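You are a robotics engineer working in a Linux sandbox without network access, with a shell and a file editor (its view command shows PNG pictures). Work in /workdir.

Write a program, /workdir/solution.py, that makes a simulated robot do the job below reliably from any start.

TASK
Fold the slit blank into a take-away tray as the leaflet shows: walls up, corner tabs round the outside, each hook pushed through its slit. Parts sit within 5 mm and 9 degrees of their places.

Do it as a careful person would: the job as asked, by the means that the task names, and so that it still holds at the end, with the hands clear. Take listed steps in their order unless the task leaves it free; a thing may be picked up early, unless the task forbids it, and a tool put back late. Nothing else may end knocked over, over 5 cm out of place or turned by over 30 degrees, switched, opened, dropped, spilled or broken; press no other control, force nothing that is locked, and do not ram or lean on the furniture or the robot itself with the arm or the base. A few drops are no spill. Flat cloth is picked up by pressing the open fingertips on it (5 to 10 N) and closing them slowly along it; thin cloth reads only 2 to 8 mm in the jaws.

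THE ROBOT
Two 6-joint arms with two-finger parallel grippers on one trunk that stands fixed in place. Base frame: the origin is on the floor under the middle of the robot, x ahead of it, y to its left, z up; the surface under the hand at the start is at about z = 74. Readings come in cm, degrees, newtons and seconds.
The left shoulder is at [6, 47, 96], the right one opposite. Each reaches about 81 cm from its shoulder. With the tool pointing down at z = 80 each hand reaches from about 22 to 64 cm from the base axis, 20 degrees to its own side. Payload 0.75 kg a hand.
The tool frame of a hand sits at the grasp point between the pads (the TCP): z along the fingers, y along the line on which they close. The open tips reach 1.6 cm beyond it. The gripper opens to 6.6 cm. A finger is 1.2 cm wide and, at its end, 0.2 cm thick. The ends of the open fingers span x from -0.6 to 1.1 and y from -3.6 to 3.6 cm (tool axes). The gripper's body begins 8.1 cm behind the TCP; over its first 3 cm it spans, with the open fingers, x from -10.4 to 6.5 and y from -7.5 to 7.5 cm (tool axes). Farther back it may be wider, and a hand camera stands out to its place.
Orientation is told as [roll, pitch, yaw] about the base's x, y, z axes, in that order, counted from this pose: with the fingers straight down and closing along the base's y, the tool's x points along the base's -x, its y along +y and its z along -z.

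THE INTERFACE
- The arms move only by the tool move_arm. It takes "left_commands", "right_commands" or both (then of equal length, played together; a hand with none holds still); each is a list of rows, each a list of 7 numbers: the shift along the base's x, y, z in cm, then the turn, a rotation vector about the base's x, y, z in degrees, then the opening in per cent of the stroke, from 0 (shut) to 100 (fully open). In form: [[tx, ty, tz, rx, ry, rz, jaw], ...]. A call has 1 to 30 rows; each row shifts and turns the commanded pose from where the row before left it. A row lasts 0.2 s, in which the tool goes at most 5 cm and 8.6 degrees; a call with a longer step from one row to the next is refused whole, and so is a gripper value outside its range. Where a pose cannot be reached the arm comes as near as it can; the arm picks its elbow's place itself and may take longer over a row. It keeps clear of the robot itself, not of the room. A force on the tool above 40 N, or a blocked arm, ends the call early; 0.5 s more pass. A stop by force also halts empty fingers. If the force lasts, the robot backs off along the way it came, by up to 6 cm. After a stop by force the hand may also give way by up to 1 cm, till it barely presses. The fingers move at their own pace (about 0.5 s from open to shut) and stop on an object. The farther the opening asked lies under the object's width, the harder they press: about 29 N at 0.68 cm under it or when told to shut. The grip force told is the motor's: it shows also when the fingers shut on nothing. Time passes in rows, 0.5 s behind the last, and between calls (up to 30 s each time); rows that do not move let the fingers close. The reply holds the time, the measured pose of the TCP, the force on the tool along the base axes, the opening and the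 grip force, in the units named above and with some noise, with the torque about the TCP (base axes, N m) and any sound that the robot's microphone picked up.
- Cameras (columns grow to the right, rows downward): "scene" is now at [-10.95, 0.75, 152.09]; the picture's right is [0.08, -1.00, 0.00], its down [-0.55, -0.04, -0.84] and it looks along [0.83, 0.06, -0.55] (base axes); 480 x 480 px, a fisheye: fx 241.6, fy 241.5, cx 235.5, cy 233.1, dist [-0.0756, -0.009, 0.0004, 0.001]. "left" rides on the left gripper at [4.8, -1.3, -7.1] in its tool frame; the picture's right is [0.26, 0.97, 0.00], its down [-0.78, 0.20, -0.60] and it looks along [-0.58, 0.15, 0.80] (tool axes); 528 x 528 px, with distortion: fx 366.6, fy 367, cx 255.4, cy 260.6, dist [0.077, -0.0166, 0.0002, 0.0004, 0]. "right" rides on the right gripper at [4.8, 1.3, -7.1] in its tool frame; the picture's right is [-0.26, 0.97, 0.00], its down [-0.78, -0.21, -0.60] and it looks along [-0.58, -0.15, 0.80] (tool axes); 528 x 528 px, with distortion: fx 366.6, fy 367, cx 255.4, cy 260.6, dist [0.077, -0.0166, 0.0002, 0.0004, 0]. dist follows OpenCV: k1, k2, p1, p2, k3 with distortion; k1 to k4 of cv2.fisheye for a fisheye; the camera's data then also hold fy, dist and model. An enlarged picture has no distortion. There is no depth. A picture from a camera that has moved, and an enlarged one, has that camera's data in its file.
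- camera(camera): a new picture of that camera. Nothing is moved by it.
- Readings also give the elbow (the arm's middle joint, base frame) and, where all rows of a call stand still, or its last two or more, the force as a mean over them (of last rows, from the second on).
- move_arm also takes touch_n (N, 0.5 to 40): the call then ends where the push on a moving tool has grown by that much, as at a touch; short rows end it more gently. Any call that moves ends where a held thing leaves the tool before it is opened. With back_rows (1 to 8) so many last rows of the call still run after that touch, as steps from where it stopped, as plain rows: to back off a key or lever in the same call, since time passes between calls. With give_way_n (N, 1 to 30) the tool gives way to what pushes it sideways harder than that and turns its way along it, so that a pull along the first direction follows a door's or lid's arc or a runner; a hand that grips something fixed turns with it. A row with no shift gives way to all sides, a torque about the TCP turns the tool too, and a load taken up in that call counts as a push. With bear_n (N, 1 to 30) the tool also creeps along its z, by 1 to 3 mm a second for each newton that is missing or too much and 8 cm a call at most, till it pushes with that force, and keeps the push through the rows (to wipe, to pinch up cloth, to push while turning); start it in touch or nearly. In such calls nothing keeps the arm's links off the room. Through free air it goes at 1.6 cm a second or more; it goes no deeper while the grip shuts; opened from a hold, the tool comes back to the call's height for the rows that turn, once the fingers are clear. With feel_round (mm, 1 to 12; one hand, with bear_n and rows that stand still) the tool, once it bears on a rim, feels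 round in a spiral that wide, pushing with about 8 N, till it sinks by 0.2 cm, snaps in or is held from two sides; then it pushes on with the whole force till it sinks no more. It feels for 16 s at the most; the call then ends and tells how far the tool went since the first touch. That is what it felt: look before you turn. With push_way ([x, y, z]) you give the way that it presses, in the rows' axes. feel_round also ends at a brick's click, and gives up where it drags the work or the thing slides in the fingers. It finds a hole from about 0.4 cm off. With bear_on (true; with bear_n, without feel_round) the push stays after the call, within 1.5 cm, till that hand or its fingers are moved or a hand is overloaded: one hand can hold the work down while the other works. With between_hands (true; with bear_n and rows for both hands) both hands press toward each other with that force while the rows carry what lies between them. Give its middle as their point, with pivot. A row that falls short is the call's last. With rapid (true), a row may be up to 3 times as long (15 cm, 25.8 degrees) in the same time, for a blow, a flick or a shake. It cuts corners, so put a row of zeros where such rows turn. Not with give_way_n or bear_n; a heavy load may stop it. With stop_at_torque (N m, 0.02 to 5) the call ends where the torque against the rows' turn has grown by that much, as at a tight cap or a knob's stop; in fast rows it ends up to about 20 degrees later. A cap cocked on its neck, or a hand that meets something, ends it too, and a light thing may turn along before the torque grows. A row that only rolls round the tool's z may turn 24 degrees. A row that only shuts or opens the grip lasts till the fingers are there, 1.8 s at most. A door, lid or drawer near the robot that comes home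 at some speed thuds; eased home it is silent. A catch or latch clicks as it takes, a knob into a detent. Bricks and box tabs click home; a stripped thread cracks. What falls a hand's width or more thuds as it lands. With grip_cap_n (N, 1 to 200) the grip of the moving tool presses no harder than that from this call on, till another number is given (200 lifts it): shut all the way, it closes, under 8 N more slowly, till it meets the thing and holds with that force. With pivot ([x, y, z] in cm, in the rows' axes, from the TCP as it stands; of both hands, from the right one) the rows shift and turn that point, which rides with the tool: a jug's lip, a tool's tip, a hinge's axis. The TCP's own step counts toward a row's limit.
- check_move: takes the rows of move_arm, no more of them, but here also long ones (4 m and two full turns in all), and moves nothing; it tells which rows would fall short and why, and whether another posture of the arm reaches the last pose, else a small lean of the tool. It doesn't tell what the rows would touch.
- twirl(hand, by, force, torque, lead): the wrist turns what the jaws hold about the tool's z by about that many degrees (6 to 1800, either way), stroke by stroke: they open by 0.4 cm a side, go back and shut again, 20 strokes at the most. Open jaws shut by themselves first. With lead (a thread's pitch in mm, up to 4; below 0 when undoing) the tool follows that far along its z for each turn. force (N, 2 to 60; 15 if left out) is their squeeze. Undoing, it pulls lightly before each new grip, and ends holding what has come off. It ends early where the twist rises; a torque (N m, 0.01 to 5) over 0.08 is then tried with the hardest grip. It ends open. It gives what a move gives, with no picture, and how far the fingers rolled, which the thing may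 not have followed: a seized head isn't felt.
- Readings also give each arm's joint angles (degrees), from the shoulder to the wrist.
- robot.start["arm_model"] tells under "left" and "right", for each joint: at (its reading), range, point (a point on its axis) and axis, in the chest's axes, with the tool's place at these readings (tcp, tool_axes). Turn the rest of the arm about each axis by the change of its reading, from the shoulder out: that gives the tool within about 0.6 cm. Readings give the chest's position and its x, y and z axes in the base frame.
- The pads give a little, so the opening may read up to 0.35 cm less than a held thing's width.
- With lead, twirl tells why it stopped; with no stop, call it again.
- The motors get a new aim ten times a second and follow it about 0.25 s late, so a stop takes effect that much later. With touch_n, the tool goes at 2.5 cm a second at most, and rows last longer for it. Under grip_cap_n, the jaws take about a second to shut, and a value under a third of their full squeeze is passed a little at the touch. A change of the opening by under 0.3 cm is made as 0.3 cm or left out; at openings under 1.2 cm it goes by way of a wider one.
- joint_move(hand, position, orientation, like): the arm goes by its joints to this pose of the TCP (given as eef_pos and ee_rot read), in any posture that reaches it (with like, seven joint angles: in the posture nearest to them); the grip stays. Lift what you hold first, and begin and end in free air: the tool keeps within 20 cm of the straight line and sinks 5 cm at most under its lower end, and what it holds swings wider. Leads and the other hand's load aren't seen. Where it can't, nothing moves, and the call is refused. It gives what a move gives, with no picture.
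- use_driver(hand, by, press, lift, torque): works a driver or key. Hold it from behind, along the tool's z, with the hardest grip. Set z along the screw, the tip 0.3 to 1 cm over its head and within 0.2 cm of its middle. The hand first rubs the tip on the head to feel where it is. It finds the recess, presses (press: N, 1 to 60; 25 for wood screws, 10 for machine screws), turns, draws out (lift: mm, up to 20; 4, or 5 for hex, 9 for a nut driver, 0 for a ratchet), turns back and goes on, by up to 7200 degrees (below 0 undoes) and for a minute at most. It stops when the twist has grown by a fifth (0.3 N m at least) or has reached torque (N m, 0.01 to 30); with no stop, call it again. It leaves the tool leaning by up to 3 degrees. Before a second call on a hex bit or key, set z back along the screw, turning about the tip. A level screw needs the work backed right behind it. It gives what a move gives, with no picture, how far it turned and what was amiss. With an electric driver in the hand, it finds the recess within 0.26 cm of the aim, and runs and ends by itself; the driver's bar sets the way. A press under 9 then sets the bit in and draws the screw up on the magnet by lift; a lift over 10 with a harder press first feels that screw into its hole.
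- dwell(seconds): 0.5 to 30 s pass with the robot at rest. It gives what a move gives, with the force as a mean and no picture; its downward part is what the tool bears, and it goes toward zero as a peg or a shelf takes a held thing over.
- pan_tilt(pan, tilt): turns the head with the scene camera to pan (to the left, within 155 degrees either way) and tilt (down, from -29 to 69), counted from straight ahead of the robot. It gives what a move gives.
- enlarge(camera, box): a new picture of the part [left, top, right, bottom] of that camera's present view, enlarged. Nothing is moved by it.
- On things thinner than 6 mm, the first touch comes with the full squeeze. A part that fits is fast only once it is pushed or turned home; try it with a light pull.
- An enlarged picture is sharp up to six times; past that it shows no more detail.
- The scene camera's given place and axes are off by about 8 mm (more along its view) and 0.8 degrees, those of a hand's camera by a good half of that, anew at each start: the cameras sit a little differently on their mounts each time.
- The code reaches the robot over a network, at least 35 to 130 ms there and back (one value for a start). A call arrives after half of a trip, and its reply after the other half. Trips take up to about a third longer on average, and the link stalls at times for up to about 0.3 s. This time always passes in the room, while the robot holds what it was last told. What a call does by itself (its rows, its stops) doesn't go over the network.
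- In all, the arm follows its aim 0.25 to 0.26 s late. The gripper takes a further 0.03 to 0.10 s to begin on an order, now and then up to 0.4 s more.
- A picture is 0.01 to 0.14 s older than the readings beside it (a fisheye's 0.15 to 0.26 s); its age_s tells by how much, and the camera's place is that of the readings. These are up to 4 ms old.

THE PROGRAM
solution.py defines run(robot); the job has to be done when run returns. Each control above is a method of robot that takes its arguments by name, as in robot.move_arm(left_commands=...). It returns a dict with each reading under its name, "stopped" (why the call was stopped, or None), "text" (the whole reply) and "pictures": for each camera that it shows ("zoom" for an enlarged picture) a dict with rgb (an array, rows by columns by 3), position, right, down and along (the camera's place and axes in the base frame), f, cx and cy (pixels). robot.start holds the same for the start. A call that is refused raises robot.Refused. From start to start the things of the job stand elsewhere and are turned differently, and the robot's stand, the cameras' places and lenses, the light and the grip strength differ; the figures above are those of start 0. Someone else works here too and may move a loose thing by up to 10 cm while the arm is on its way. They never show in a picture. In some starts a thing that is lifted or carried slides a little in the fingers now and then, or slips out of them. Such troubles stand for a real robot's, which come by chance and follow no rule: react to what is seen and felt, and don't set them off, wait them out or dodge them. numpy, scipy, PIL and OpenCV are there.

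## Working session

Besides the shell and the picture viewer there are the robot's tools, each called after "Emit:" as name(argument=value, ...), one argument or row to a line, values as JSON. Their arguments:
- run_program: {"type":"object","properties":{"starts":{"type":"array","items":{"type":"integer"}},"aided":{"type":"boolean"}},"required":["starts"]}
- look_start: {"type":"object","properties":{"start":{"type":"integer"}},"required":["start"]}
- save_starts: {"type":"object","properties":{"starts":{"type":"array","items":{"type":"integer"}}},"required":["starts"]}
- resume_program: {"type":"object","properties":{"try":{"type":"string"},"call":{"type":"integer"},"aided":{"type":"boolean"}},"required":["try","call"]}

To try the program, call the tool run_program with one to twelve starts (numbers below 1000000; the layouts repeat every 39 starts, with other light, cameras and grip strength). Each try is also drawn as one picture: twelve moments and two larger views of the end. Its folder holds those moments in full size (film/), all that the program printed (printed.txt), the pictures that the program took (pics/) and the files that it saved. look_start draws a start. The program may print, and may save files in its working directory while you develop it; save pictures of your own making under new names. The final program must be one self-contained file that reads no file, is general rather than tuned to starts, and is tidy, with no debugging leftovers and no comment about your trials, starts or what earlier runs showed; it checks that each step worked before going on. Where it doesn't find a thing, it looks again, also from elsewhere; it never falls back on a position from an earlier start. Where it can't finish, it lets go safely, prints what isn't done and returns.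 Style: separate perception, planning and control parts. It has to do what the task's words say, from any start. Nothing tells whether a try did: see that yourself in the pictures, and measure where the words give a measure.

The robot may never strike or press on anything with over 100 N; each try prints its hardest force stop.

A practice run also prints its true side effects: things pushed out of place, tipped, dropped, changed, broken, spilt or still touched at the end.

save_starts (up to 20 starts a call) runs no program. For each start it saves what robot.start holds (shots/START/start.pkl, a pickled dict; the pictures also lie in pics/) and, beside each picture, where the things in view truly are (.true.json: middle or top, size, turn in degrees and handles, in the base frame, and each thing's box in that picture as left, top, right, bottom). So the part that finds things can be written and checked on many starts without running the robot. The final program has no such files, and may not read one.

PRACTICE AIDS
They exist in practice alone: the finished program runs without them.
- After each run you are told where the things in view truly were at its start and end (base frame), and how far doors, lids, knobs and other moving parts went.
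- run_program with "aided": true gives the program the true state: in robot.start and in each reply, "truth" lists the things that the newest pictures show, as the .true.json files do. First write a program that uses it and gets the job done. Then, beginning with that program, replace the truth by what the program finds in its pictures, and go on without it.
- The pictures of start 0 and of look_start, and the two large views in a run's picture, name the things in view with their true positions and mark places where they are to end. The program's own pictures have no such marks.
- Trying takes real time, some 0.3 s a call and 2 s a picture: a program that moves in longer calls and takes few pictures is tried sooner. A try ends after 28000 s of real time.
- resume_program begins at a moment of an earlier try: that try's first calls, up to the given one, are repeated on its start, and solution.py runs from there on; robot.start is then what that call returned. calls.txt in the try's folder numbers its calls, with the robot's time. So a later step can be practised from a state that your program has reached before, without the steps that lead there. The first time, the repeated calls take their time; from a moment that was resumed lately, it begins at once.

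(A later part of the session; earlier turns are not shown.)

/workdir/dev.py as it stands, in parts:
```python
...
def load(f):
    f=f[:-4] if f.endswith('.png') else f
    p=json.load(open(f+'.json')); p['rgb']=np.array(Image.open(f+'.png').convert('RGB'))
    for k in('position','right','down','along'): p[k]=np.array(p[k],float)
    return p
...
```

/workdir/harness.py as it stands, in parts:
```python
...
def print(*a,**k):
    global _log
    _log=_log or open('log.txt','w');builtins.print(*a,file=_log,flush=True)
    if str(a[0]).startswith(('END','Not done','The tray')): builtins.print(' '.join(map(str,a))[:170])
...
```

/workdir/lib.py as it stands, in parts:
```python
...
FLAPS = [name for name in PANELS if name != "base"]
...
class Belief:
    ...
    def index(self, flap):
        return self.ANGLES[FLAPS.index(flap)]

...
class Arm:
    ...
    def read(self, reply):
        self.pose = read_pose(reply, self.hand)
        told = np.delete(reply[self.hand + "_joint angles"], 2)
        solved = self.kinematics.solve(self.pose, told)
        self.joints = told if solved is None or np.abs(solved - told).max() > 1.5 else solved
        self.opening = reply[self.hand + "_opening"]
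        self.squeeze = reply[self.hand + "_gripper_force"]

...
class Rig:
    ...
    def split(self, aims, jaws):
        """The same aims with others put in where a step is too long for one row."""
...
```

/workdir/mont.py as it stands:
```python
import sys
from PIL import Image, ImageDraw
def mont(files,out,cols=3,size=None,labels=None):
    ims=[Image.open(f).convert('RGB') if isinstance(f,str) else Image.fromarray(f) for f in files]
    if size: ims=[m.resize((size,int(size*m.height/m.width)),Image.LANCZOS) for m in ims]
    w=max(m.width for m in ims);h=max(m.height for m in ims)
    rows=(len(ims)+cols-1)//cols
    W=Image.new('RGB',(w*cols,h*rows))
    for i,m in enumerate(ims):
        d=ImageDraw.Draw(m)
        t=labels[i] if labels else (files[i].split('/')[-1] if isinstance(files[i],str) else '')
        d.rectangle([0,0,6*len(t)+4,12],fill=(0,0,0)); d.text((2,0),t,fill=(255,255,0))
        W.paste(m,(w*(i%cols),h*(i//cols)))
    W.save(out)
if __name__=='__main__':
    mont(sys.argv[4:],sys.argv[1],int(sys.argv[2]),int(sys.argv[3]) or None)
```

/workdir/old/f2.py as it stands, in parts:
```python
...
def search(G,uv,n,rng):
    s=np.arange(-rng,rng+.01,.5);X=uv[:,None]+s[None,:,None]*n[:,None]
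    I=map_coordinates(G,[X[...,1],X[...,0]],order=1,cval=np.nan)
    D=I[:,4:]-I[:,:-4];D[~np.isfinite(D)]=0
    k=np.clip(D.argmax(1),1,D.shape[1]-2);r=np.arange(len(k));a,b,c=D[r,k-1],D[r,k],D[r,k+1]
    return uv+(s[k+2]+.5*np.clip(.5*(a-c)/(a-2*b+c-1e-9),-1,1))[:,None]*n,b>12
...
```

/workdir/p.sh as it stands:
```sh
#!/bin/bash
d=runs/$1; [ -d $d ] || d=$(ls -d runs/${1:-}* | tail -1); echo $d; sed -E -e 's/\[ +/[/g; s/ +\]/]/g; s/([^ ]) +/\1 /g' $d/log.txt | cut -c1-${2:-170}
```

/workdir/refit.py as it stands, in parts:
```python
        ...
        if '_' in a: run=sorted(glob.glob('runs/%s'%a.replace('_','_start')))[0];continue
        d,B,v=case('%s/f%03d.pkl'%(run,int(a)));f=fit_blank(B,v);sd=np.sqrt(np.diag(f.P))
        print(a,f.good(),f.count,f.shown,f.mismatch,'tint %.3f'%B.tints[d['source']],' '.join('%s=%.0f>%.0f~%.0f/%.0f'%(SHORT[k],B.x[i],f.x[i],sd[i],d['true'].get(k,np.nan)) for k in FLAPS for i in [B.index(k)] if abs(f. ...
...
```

```bash
cd /workdir; cp -r src old/src_071; for d in runs/071_*; do echo "${d#runs/}: $(grep -hE 'Trying|REACH|While|BAD|NO MOUNT' $d/log.txt | sed -E 's/ +/ /g' | cut -c1-110 | tr '\n' '|') P: $(grep -hE 'landed|pinched' $d/log.txt | sed -E 's/ +/ /g; s/landed|pinched//' | tr '\n' ' ') weak: $(grep -h 'shut w' $d/log.txt | sed -E 's/ *shut w([0-9.]+) .*\] ([0-9.]+)/\1 \2/' | awk '$1>0.2||$2<16' | tr '\n' ';')"; done; ./p.sh 071_start63 150 | grep -B9 -A4 -E 'CUT.*force'
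```

```text
071_start47: Trying again: the left hand has not got the back side wall by its faces|Trying again: the left hand has not got the back side wall by its faces|Trying again: the left hand has not got the back side wall by its faces|Trying again: the right hand has not got the back side wall by its faces| P:   [-0.03 0.21 -0.05] w3.17   [-0.03 0.02 -0.17] w3.20   w2.81 6.1  weak: 0.76 16.2;0.94 21.1;0.76 19.9;0.68 18.5;
071_start49:  P:   [ 0.06 -0.01 -0.21] w3.20   w2.77 8.0  weak: 
071_start50: Trying again: the left hand has not got the back side wall by its faces| v81 R BAD 38/52 m311 d[ 0.2 -0.01 -0.05] E+=87/90 T++=91/90|Trying again: the right hand does not see the blank where it was| P:   [-0.11 0.27 -0.05] w3.17   [ 0.09 0.03 -0.21] w3.20   w2.81 7.2  weak: 0.86 20.1;0.30 25.4;
071_start51: Trying again: the left hand has not got the front side wall by its faces|Trying again: the left hand has not got the front side wall by its faces| P:   [-0.07 0.01 -0.23] w3.20   w2.79 6.7  weak: 0.59 17.8;0.56 3.6;
071_start52: Trying again: the left hand has not got the back side wall by its faces| v81 L BAD 66/87 m664 d[0.1 0. 0.03] E-=88/94|Trying again: the left hand does not see the blank where it was| P:   [ 0.04 -0.02 -0.22] w3.20   w2.80 4.0  weak: 0.75 3.1;
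071_start55: Trying again: the left hand has not got the back side wall by its faces|Trying again: the left hand has not got the back side wall by its faces| P:   [-0.06 -0.06 -0.24] w3.19   w2.77 8.5  weak: 0.70 12.0;0.64 23.4;
071_start57:  P:   [ 0.03 -0.01 -0.2 ] w3.20   w2.79 5.0  weak: 0.41 3.4;
071_start58: Trying again: the right hand has not got the back side wall by its faces|Trying again: the right hand has not got the back side wall by its faces|Trying again: the left hand has not got the front side wall by its faces|Trying again: the left hand has not got the front side wall by its faces| v69 L BAD 70/80 m315 d[0.13 0.03 0.19] E-=90/94|Trying again: the left hand does not see the blank where it was| P:   [ 0.03 0.05 -0.19] w3.17   w2.81 4.3  weak: 0.60 18.2;0.81 5.2;0.57 19.3;0.76 2.7;
071_start59: Trying again: the right hand has not got the front side wall by its faces| P:   [-0.01 0.04 -0.22] w3.20   w2.79 7.5  weak: 0.65 18.4;
071_start60: Trying again: the right hand has not got the right end wall by its faces|Trying again: the right hand has not got the front side wall by its faces|Trying again: the right hand has not got the back side wall by its faces|Trying again: the right hand has not got the back side wall by its faces|Trying again: the right hand has not got the back side wall by its faces| v106 R BAD 39/92 m55 d[-0.24 -0.06 0.05] |Trying again: the right hand does not see the blank where it was| P:   [-0.05 -0.08 -0.2 ] w3.20   w2.81 5.9  weak: 0.86 21.2;0.79 20.8;0.66 17.5;0.59 20.7;0.59 2.4;
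071_start61:  P:   [ 0.02 0.11 -0.22] w3.19   w2.81 5.4  weak: 
071_start63: Trying again: stopped in row 3 (right hand): the force on the tool passed its limit at 40 N (the readings are | P:   [-0.03 -0.09 -0.17] w3.19   w2.77 7.7  weak: 
    v97 R 80/83 m4 d[0.02 0.06 -0.04] T++=38/37 H++=53/52
  + square the back right hook m2.4 Curl+1
    v98 R 142/151 m0 d[-0.07 0.01 -0.01] 
    v99 R 16/16 m0 d[-0.02 -0.03 0.04] 
    v100 R 93/102 m0 d[0.09 -0.13 -0.04] T++=42/42
    v101 S 369/407 m0 at [40.7 5.8 -90.5] err [0. 0.6 0.5] leaf [1. 0.8 -0.8] E+=89/91 E-=88/89 S+=91/91 S-=89/90 T++=42/42 T+-=89/89 T-+=90/90 T--=89
== [927] slide 2 [39. 6. -96.]
    v102 L 143/171 m0 d[0.81 0.5 0.28] 
    v103 R 30/33 m41 d[0.23 -0.18 0.05] 
   CUT 948 stopped in row 3 (right hand): the force on the tool passed its limit at 40 N (the reading
Trying again: stopped in row 3 (right hand): the force on the tool passed its limit at 40 N (the readings are from after the stop); the commanded pose
    v104 S 327/370 m0 at [39.9 6.1 -90.2] err [0.1 0.5 -0.2] leaf [0.8 0.8 -2.6] E+=89/89 E-=88/89 S+=90/91 S-=89/90 T++=42/42 T+-=89/89 T-+=90/90 T--
== [956] slide 2 [39. 6. -96.]
    v105 L 163/192 m1 d[-0. 0.05 -0.02] 
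```

```bash
cd /workdir && cat > t6.py <<'E'
import re,glob,sys,pickle
from lib import *
for d in sorted(glob.glob('runs/%s_*'%sys.argv[1])):
    L=open(d+'/log.txt').read().split('\n')
    for i,l in enumerate(L):
        m=re.search(r'\[(\d+)\].* (left|right) (Clamp|Brace)\((..),(.*?)\)',l)
        if not m: continue
        j=next((j for j in range(i+1,i+8) if 'shut w' in L[j]),None)
        if j is None: continue
        v=int(re.search(r'v(\d+)',L[i+1]).group(1));f=pickle.load(open(d+'/f%03d.pkl'%v,'rb'))
        w=({'E':'end','S':'side'}[m[4][0]],1 if m[4][1]=='+' else -1)
        a=f['fx'][6+FLAPS.index(w)]
        if a>70: continue
        op=float(re.search(r'w([\d.]+)',L[j])[1])
        nxt=pickle.load(open(d+'/f%03d.pkl'%(v+1),'rb'))
        print('FAIL' if op>.45 else 'ok  ',d[-2:],m[1],m[2][0],m[4],m[5],'a%.0f/%.0f'%(a,f['true'][w]),re.sub(' +',' ',L[j].strip()[5:]),'cuts',j-i-2,'calls',nxt['call']-f['call'],'after %.0f'%nxt['true'][w])
E
python3 t6.py 071 > /tmp/c.txt; grep FAIL /tmp/c.txt; grep -c ok /tmp/c.txt; awk '{split($6,a,","); k=$5" lean"a[3]" a"(substr($7,2,2)<40?30:50); n[k]++; if($1=="FAIL")f[k]++} END{for(k in n)print k,n[k],f[k]+0}' /tmp/c.txt | sort; grep ok /tmp/c.txt | grep -E 'S[+-]' | sed -n '1~6p'; d=runs/071_start; python3 mont.py m0.png 3 440 ${d}63/v103.jpg ${d}50/v081.jpg ${d}52/v081.jpg ${d}58/v069.jpg ${d}60/v106.jpg ${d}63/v099.jpg
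```

```text
FAIL 47 318 l S+ 9,90,0 a30/31 w0.76 [-8.96 11.04 1.92] 16.2 cuts 0 calls 20 after 36
FAIL 47 342 l S+ 9,90,0 a36/36 w0.94 [-9.13 11.16 1.6 ] 21.1 cuts 0 calls 18 after 38
FAIL 47 363 l S+ 4,90,0 a38/38 w0.76 [-3.87 11.09 1.71] 19.9 cuts 0 calls 20 after 39
FAIL 47 422 r S+ -9,90,-6 a39/39 w0.68 [ 8.97 10.74 2.08] 18.5 cuts 0 calls 18 after 40
FAIL 50 314 l S+ 9,90,0 a29/30 w0.86 [-9.19 11.08 1.94] 20.1 cuts 0 calls 16 after 33
FAIL 51 396 l S- -9,90,0 a29/30 w0.59 [ -8.83 -10.56 2.02] 17.8 cuts 0 calls 16 after 36
FAIL 51 416 l S- -4,90,0 a34/36 w0.56 [ -3.88 -10.96 1.38] 3.6 cuts 1 calls 22 after 46
FAIL 52 316 l S+ 9,90,0 a30/31 w0.75 [-8.91 11.06 1.96] 3.1 cuts 0 calls 22 after 46
FAIL 55 342 l S+ 9,90,0 a31/32 w0.70 [-8.97 10.91 2.07] 12.0 cuts 0 calls 22 after 36
FAIL 55 368 l S+ 9,90,0 a36/36 w0.64 [-8.78 10.92 1.93] 23.4 cuts 0 calls 18 after 38
FAIL 58 317 r S+ -9,90,0 a29/29 w0.60 [ 8.83 11.01 2. ] 18.2 cuts 0 calls 20 after 34
FAIL 58 340 r S+ -4,90,0 a34/34 w0.81 [ 3.94 11.17 1.83] 5.2 cuts 0 calls 22 after 37
FAIL 58 423 l S- -4,90,0 a28/31 w0.57 [ -3.92 -10.58 2.04] 19.3 cuts 0 calls 16 after 36
FAIL 58 443 l S- -4,-90,0 a33/36 w0.76 [ -3.8 -10.94 1.52] 2.7 cuts 0 calls 22 after 46
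FAIL 59 343 r S- -4,90,0 a27/30 w0.65 [ -3.97 -10.84 1.92] 18.4 cuts 0 calls 16 after 36
FAIL 60 128 r E+ -5,90,0 a28/28 w0.86 [15.22 -5.03 1.83] 21.2 cuts 0 calls 18 after 34
FAIL 60 371 r S- 9,90,0 a28/30 w0.79 [ 8.92 -10.72 1.92] 20.8 cuts 0 calls 16 after 34
FAIL 60 446 r S+ -9,90,0 a30/29 w0.66 [ 8.83 10.94 2. ] 17.5 cuts 0 calls 18 after 34
FAIL 60 467 r S+ -4,90,0 a34/34 w0.59 [ 3.77 10.93 1.9 ] 20.7 cuts 0 calls 16 after 34
FAIL 60 631 r S+ -8,90,0 a51/50 w0.59 [ 8.17 10.8 0.89] 2.4 cuts 1 calls 22 after 51
79
E+ lean0 a30 10 1
E- lean0 a30 12 0
E- lean0 a50 3 0
S+ lean-6 a30 1 1
S+ lean0 a30 21 11
S+ lean0 a50 21 1
S- lean0 a30 16 6
S- lean0 a50 15 0
ok   47 279 r S- 8,-90,0 a27/30 w0.14 [ 7.93 -10.92 1.84] 21.3 cuts 0 calls 11 after 88
ok   49 382 r S- 4,90,0 a48/51 w0.10 [ 3.82 -11.05 1.23] 29.9 cuts 0 calls 13 after 51
ok   50 413 l S- -4,90,0 a48/51 w0.13 [ -4.03 -10.99 1.23] 24.9 cuts 0 calls 13 after 91
ok   52 342 l S- -4,-90,0 a47/49 w0.12 [ -3.93 -10.81 1.48] 28.8 cuts 0 calls 14 after 91
ok   55 389 l S+ 9,90,0 a39/38 w0.20 [-8.64 10.72 1.99] 32.7 cuts 0 calls 22 after 50
ok   57 363 r S- 4,-90,0 a46/49 w0.14 [ 3.81 -10.93 1.34] 28.9 cuts 0 calls 15 after 91
ok   59 363 l S- -9,-90,0 a34/36 w0.14 [ -9.01 -11.04 1.65] 19.0 cuts 1 calls 20 after 51
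ok   60 545 r S- 4,-90,0 a48/50 w0.13 [ 3.93 -10.96 1.32] 20.9 cuts 0 calls 15 after 91
ok   61 593 l S+ 8,90,0 a51/50 w0.11 [-8.06 11.06 1.28] 30.1 cuts 0 calls 15 after 91
ok   63 782 r S+ -8,90,0 a51/53 w0.11 [ 7.82 11.14 1.37] 28.6 cuts 0 calls 14 after 91
```

View /workdir/m0.png

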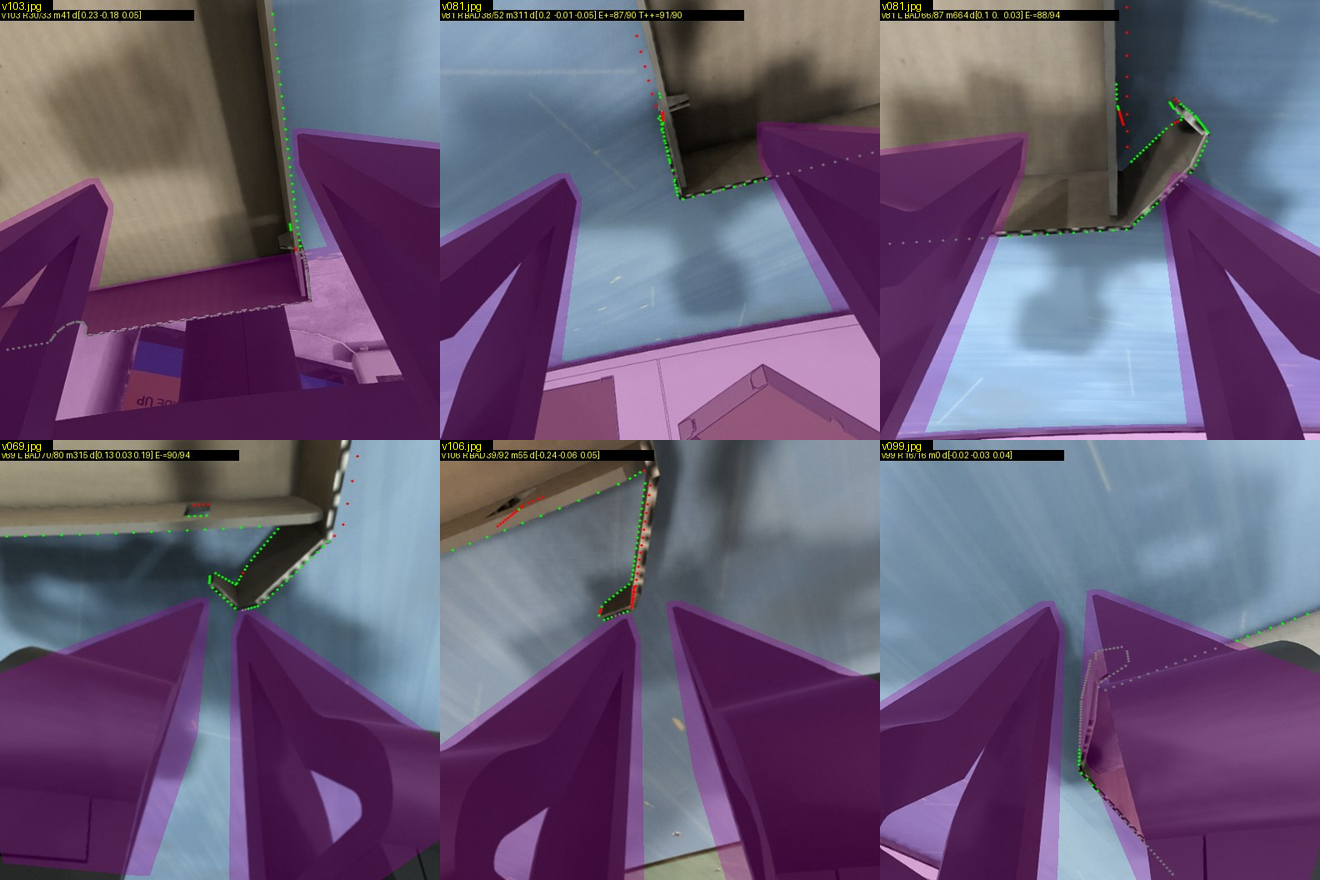

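```bash
cd /workdir && ls && wc -l src/*.py && cat build.sh && cat opt.py && diff -r src old/src_071 && echo same
```

```text
build.sh
dev.py
e1.py
ed.py
exp_common.py
harness.py
layouts.pkl
layouts.png
lib.py
m0.png
mont.py
old
opt.py
p.sh
pics
refit.py
runs
shots
solution.py
src
start0
t1.py
t2.py
t3.py
t4.py
t5.py
t6.py
top.py
v.sh
   219 src/a_geom.py
    87 src/b_blank.py
   107 src/c_cam.py
   374 src/d_fit.py
   156 src/e_room.py
   463 src/f_plan.py
   322 src/g_ctrl.py
   359 src/h_skills.py
  2087 total
#!/bin/bash
# usage: build.sh experiment.py
cat src/[a-z]_*.py > lib.py
cat lib.py "$@" > solution.py
Job.ROUNDS=50
same
```

```bash
cd /workdir && cat src/h_skills.py
```

```text
# ---------------------------------------------------------------- control: skills

class Skills:
    """Carries out the roles. Each skill looks before it touches and raises Trouble where it fails."""

    def __init__(self, rig, eyes):
        self.rig, self.eyes, self.belief = rig, eyes, rig.belief

    def angle(self, flap):
        return self.belief.angles()[flap]

    def approach(self, hand, T):
        self.rig.travel(hand, at_height(T, LOOK_HEIGHT))
        self.eyes.look(hand)

    def look_from(self, hand, T, opening=None):
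        self.rig.follow(hand, [T], opening)
        self.eyes.look(hand)

    def touched(self, doubt, *flaps):
        """The blank and these flaps may have given a little."""
        self.belief.loosen(Belief.PLACE, doubt * vec(1, 1, 4))
        self.belief.loosen([self.belief.index(flap) for flap in flaps], 3)

    def check_grip(self, hand, flap):
        if not 0.04 < self.rig.arms[hand].opening < 0.45:
            raise Trouble("the %s hand has not got the %s by its faces" % (hand, NAMES[flap]))

    def let_go(self, hand):
        arm = self.rig.arms[hand]
        if np.any(arm.load):
            self.rig.lead(hand, [arm.joints] * 2, free=False, loose=True)
        if arm.opening < 3.5:
            self.rig.grip(hand, max(3.5, arm.opening + 0.7), grip_cap_n=200)
        self.rig.rise(hand, LOOK_HEIGHT)

    def press(self, hand, role):
        self.approach(hand, role.pose)
        self.rig.follow(hand, [raised(role.pose, 5), raised(role.pose, 2)], 0, speed=1)
        self.rig.land(hand, role.pose, within=0.3)
        self.rig.bear(hand, 4)
        self.rig.bear(hand, role.NEWTONS)

    def unpress(self, hand):
        rig, T = self.rig, self.rig.tool(hand)
        rig.follow(hand, [T @ pose(None, -UP)], speed=0.3, free=False)
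        rig.follow(hand, [raised(T @ pose(None, -UP), LOOK_HEIGHT - 1)])

    def drag(self, hands, goal):
        """Slides the blank straight to a place under the pressed fingertips."""
        rig = self.rig
        start, back = self.belief.place(), inverse(on_table(self.belief.place()))
        count = int(max(8, np.linalg.norm((goal - start) * vec(2, 2, 0.5))))
        moves, aims = back @ on_table(np.linspace(start, goal, count + 1)[1:]), {}
        for hand in hands:
            arm, tip = rig.arms[hand], rig.tip(hand)
            arm.goal = arm.joints.copy()
            path = rig.route(hand, moves @ rig.tool(hand))
            load = rig.load_for(hand, Press.NEWTONS * (0.4 * unit(apply(moves[-1], tip) - tip) - UP))
            aims[hand] = arm.aims_for(path[:2], load, False) + arm.aims_for(path[2:], load, False)
        rig.send(aims, {hand: [0] * count for hand in hands})
        self.belief.x[Belief.PLACE] = goal

    def slide(self, hands, way):
        for place in way[1:]:
            self.drag(hands, place)
        for hand in hands:
            self.rig.bear(hand, 3)
        for hand in hands:
            self.unpress(hand)

    def pinch(self, hand, role):
        rig = self.rig
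        self.approach(hand, role.holding)
        self.look_from(hand, raised(role.holding, 2.5))
        self.look_from(hand, raised(role.holding, 1.2), role.WIDTH + 0.38)
        for _ in range(4):
            rig.land(hand, role.holding, within=0.05)
            if abs(apply(inverse(role.holding), rig.tip(hand))[1]) < 0.16:
                break
        rig.grip(hand, 0, grip_cap_n=role.NEWTONS)
        rig.rest(1)
        if abs(rig.arms[hand].opening - role.WIDTH) > 0.2:
            raise Trouble("the fingertips missed the strip beside the slit")

    def clamp(self, hand, role):
        rig = self.rig
        self.approach(hand, role.closing(self.angle(role.wall))[0][0])
        if self.angle(role.wall) + role.lean < CREASED:
            raise Trouble("the %s lies too flat to be taken" % NAMES[role.wall])
        poses, gaps = zip(*role.closing(self.angle(role.wall)))
        jaws = [gap - 0.35 if gap > 0.35 + JAW_STEP else 0 for gap in gaps]
        rig.follow(hand, [at_height(poses[0], WALL * sin(self.angle(role.wall)) + 1.5)], max(3, gaps[0] + 1.5))
        rig.follow(hand, [raised(poses[0], 0.6)])
        rig.follow(hand, poses[:1])
        rig.grip(hand, jaws[0])
        rig.lead(hand, [rig.joints_for(hand, T, rig.arms[hand].joints) for T in poses[1:]], jaws[1:], free=False, loose=True)
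        rig.shut(hand)
        self.belief.expect(role.wall, np.clip(self.angle(role.wall), 83 - role.lean, 92 - role.lean), 3)
        self.check_grip(hand, role.wall)
        rig.bear(hand, 2, sink=0.2)
        self.touched(0.4)
        self.belief.feel(hand, rig.arms[hand].joints, role.wall)

    def brace(self, hand, role):
        self.clamp(hand, role)
        self.rig.arms[hand].goal, T = self.rig.arms[hand].joints.copy(), self.rig.tool(hand)
        self.rig.follow(hand, [swing(role.wall, angle) @ T for angle in np.linspace(0, role.LEAN + role.lean, 4)[1:]], free=False)
        self.rig.bear(hand, 4, sink=0.3)
        self.belief.expect(role.wall, 90, 1.5)
        self.touched(0.3)

    def crease(self, hand, lift, pin):
        """Tips the blank up while the other hand pins a wall to the table."""
        rig, wall = self.rig, lift.wall
        rig.arms[hand].goal, T = rig.arms[hand].joints.copy(), rig.tool(hand)
        rest = springs_back_to(lift.top)
        for flap in [wall] + [("tab", wall[1], k) for k in (1, -1) if wall in ENDS]:
            self.belief.expect(flap, rest - 3, 7)
        rig.follow(hand, [lift.lifted(T, angle) for angle in np.r_[0.2, 0.4, 0.7, ramp(1, lift.top, 1.5)]],
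                   free=False, force=0.7 * UP)
        rig.rest(3)
        rig.follow(hand, [lift.lifted(T, angle) for angle in ramp(lift.top, rest, 3)], free=False)
        self.unpress(other(hand))
        rig.follow(hand, [lift.lifted(T, angle) for angle in ramp(rest, 0, 2)], free=False, loose=True)
        self.touched(0.8)
        self.look_from(other(hand), at_height(pin.pose, LOOK_HEIGHT), STROKE)
        if self.angle(wall) < CREASED:
            raise Trouble("the %s took too little of a crease" % NAMES[wall])

    def overfold(self, hand, role):
        rig = self.rig
        self.approach(hand, role.pushing(self.angle(role.wall), 1.3))
        for top, newtons in ((170, 2.5), (176, 5)):
            first = self.angle(role.wall)
            beside = role.pushing(first, 1.2)
            rig.follow(hand, [at_height(beside, LOOK_HEIGHT), raised(beside, 0.8)])
            rig.follow(hand, [beside])
            self.belief.expect(role.wall, 92, 5)
            for low, high in ((min(first, 89), 90), (90, top)):
                rig.follow(hand, [role.pushing(angle) for angle in ramp(low, high, 5)], free=False,
                           point=role.finger, force=role.frame[:3, :3] @ vec(-sin(high), 0, cos(high)) * newtons)
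            rig.rest(2)
            rig.follow(hand, [role.pushing(angle) for angle in ramp(top, 75, 12)]
                       + [at_height(role.pushing(75), LOOK_HEIGHT)], free=False)
            self.touched(0.3)
            self.look_from(hand, role.viewing)
            if self.angle(role.wall) > 90:
                return
        if self.angle(role.wall) < 85:
            raise Trouble("the %s does not stay up" % NAMES[role.wall])

    def inspect_corner(self, hand, role):
        """Looks down on a corner's tab and hook."""
        self.rig.rise(hand, 5)
        self.touched(0.15, ("tab", *role.corner))
        spot = apply(fold(self.belief.x[Belief.ANGLES])[("hook", *role.corner)], PANELS[("hook", *role.corner)].crease)
        T = self.rig.tool(hand)
        self.look_from(hand, at_height(pose(T[:3, :3], spot - 1.5 * T[:3, 0]), 5), STROKE)

    def twist(self, hand, role):
        rig = self.rig

        def ready():
            return role.turning(self.belief.angles(), self.angle(role.flap))

        self.approach(hand, ready())
        self.look_from(hand, at_height(ready(), 4.5))
        self.look_from(hand, ready(), 3.5)
        rig.settle(hand, ready())
        rig.shut(hand)
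        self.check_grip(hand, role.flap)
        angles = self.belief.angles()
        self.belief.expect(role.flap, 52, 10)
        rig.follow(hand, [role.turning(angles, angle) for angle in ramp(angles[role.flap], role.TOP, 6)], free=False)
        rig.rest(2)
        rig.follow(hand, [role.turning(angles, angle) for angle in ramp(role.TOP, 58, 6)], free=False, loose=True)
        rig.grip(hand, 1.5)
        self.inspect_corner(hand, role)

    def curl(self, hand, role):
        rig = self.rig

        def ready(gap):
            return role.pushing(self.belief.angles(), self.angle(role.flap), gap)

        self.approach(hand, ready(0.6))
        rig.follow(hand, [at_height(ready(0.6), 4.2)], role.OPENING)
        self.look_from(hand, ready(0.6))
        rig.settle(hand, ready(0.25))
        angles = self.belief.angles()
        inward = -role.frame(angles)[:3, 0]
        self.belief.expect(role.flap, 92, 6)
        for low, high in ((min(angles[role.flap], 89), 90), (90, role.CAUGHT)):
            rig.follow(hand, [role.pushing(angles, angle) for angle in np.linspace(low, high, 5)],
                       free=False, force=1.5 * inward, loose=True)
        rig.follow(hand, [role.pushing(angles, angle) for angle in np.linspace(role.CAUGHT, 180, 4)[1:]], 0,
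                   free=False, force=inward, loose=True, grip_cap_n=15)
        rig.grip(hand, 3, grip_cap_n=200)
        self.inspect_corner(hand, role)

    def tuck(self, hand, role):
        rig = self.rig

        def ready():
            return role.pushing(self.belief.angles(), self.angle(role.flap), 0.7)

        self.approach(hand, ready())
        rig.grip(hand, role.OPENING)
        self.look_from(hand, ready())
        angles, clicks = self.belief.angles(), rig.clicks
        if angles[("hook", *role.corner)] < 70:
            raise Trouble("the %s is not square" % NAMES[("hook", *role.corner)])
        for low, high in ((min(angles[role.flap], 64), 65), (65, 82), (82, 90)):
            rig.follow(hand, [role.pushing(angles, angle) for angle in ramp(low, high, 4)], free=False, loose=True)
        gaps = np.linspace(role.OPENING, 0.45, 8)[1:]
        path = [rig.joints_for(hand, role.pushing(angles, 90, opening=gap), rig.arms[hand].joints) for gap in gaps]
        rig.lead(hand, path, gaps * (gaps > 0.5), free=False, loose=True)
        if rig.clicks == clicks:
            rig.shut(hand)
        self.belief.expect(role.flap, *((88, 4) if rig.clicks > clicks else (50, 12)))
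        rig.grip(hand, 4)
        self.touched(0, ("end", role.corner[0]))
        self.inspect_corner(hand, role)


# ---------------------------------------------------------------- control: the job

class Job:
    """Looks at how far the tray has got, does the next step, and so on; a step that fails is tried again."""
    TRIES, ROUNDS = 7, 90

    def __init__(self, robot):
        self.faults = (Trouble, robot.Refused, np.linalg.LinAlgError)
        self.rig = Rig(robot)
        self.eyes, self.belief = Eyes(self.rig), self.rig.belief
        self.skills = Skills(self.rig, self.eyes)
        self.planner = Planner(self.belief.kinematics, self.eyes.room)
        self.tries, self.slides = Counter(), 0

    def get_ready(self):
        unsure = [hand for hand in HANDS if not self.eyes.calibrate(hand)]
        self.clear_hands()
        for hand in unsure:
            self.eyes.calibrate(hand)

    def clear_hands(self, order=HANDS):
        for action in (self.skills.let_go, self.rig.park):
            for hand in order:
                for _ in range(3):
                    try:
                        action(hand)
                        break
                    except self.faults as fault:
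                        print("While clearing the %s hand: %s" % (hand, fault))

    @contextmanager
    def blaming(self, hand, role):
        """Leaves the planner a note of where a hand was if its part goes wrong."""
        failures = self.planner.failures[hand]
        failures.append(self.belief.blank() @ role.stances(self.belief.angles())[0][0])
        yield
        failures.pop()

    def slide(self, goal):
        way, presses = self.planner.slide(self.belief.angles(), self.belief.place(), goal)
        try:
            for hand, role in presses.items():
                with self.blaming(hand, role):
                    self.skills.press(hand, role)
            self.skills.slide(list(presses), way)
        finally:
            self.clear_hands()

    def carry_out(self, plan):
        skills, grip = self.skills, getattr(plan.holder, "grip", plan.holder)
        before = skills.angle(grip.wall)
        self.tries[plan.step.name] += 1
        try:
            with self.blaming(plan.hand, grip):
                {Pinch: skills.pinch, Clamp: skills.clamp, Brace: skills.brace}[type(grip)](plan.hand, grip)
            sequel = plan
            while sequel and sequel.worker:
                with self.blaming(other(plan.hand), sequel.worker):
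                    self.work_on(sequel)
                    sequel = self.sequel(sequel)
        finally:
            self.clear_hands((other(plan.hand), plan.hand))
            if tied(grip.wall, self.belief.angles()):
                self.belief.expect(grip.wall, 88, 2)
            elif skills.angle(grip.wall) > 70:
                self.belief.expect(grip.wall, *((before, 2) if before > 70 else (50, 5)))

    def work_on(self, plan):
        skills, hand = self.skills, other(plan.hand)
        {Pin: skills.press, Overfold: skills.overfold, Twist: skills.twist, Curl: skills.curl,
         Tuck: skills.tuck}[type(plan.worker)](hand, plan.worker)
        if isinstance(plan.holder, Lift):
            with self.blaming(plan.hand, plan.holder):
                skills.crease(plan.hand, plan.holder, plan.worker)

    def sequel(self, plan):
        """The next step at the same corner, if the last one worked and the holding hand can stay as it is."""
        angles = self.belief.angles()
        if not isinstance(plan.worker, CornerRole) or locked(plan.worker.corner, angles):
            return None
        step = corner_step(plan.worker.corner, angles, self.tries)
        if step.name == plan.step.name:
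            raise Trouble("the %s has not gone far enough" % NAMES[plan.worker.flap])
        plan = self.planner.cast(step, self.belief.place()[None], holding=plan)
        if plan is None or plan.margin < 0 or self.tries[step.name] >= self.TRIES:
            return None
        self.tries[step.name] += 1
        return plan

    def advance(self):
        """Does one step, or slides the blank to where it can be done; False when there is none left to try."""
        if not self.eyes.survey():
            print("The blank is not to be seen.")
            return False
        angles, place = self.belief.angles(), self.belief.place()
        groups = [[step for step in steps if self.tries[step.name] < self.TRIES] for steps in open_steps(angles, self.tries)]
        plan = self.planner.choose(groups, place, 0.8 * (1 + self.slides))
        if plan and plan.place is None:
            self.slides = 0
            self.carry_out(plan)
        elif self.slides < self.TRIES and (plan or self.planner.overhang(angles, place) > 1.5):
            self.slides += 1
            self.slide(plan.place if plan else self.planner.resting_place(angles, place))
        else:
            return False
        return True

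    def work(self):
        for _ in range(self.ROUNDS):
            try:
                if not self.advance():
                    break
            except self.faults as fault:
                print("Trying again:", fault)

    def report(self):
        angles = self.belief.angles()
        amiss = ["the %s is not upright" % NAMES[wall] for wall in ENDS + SIDES if abs(angles[wall] - 90) > 9]
        amiss += ["the %s is not in its slit" % NAMES[("hook", *corner)] for corner in CORNERS if not locked(corner, angles)]
        print("Not done: " + "; ".join(amiss) if amiss else "The tray is folded and all four hooks hold.")


def run(robot):
    job = Job(robot)
    try:
        job.get_ready()
        job.work()
    except Exception as error:
        print("Giving up:", error)
        job.clear_hands()
    job.report()
```

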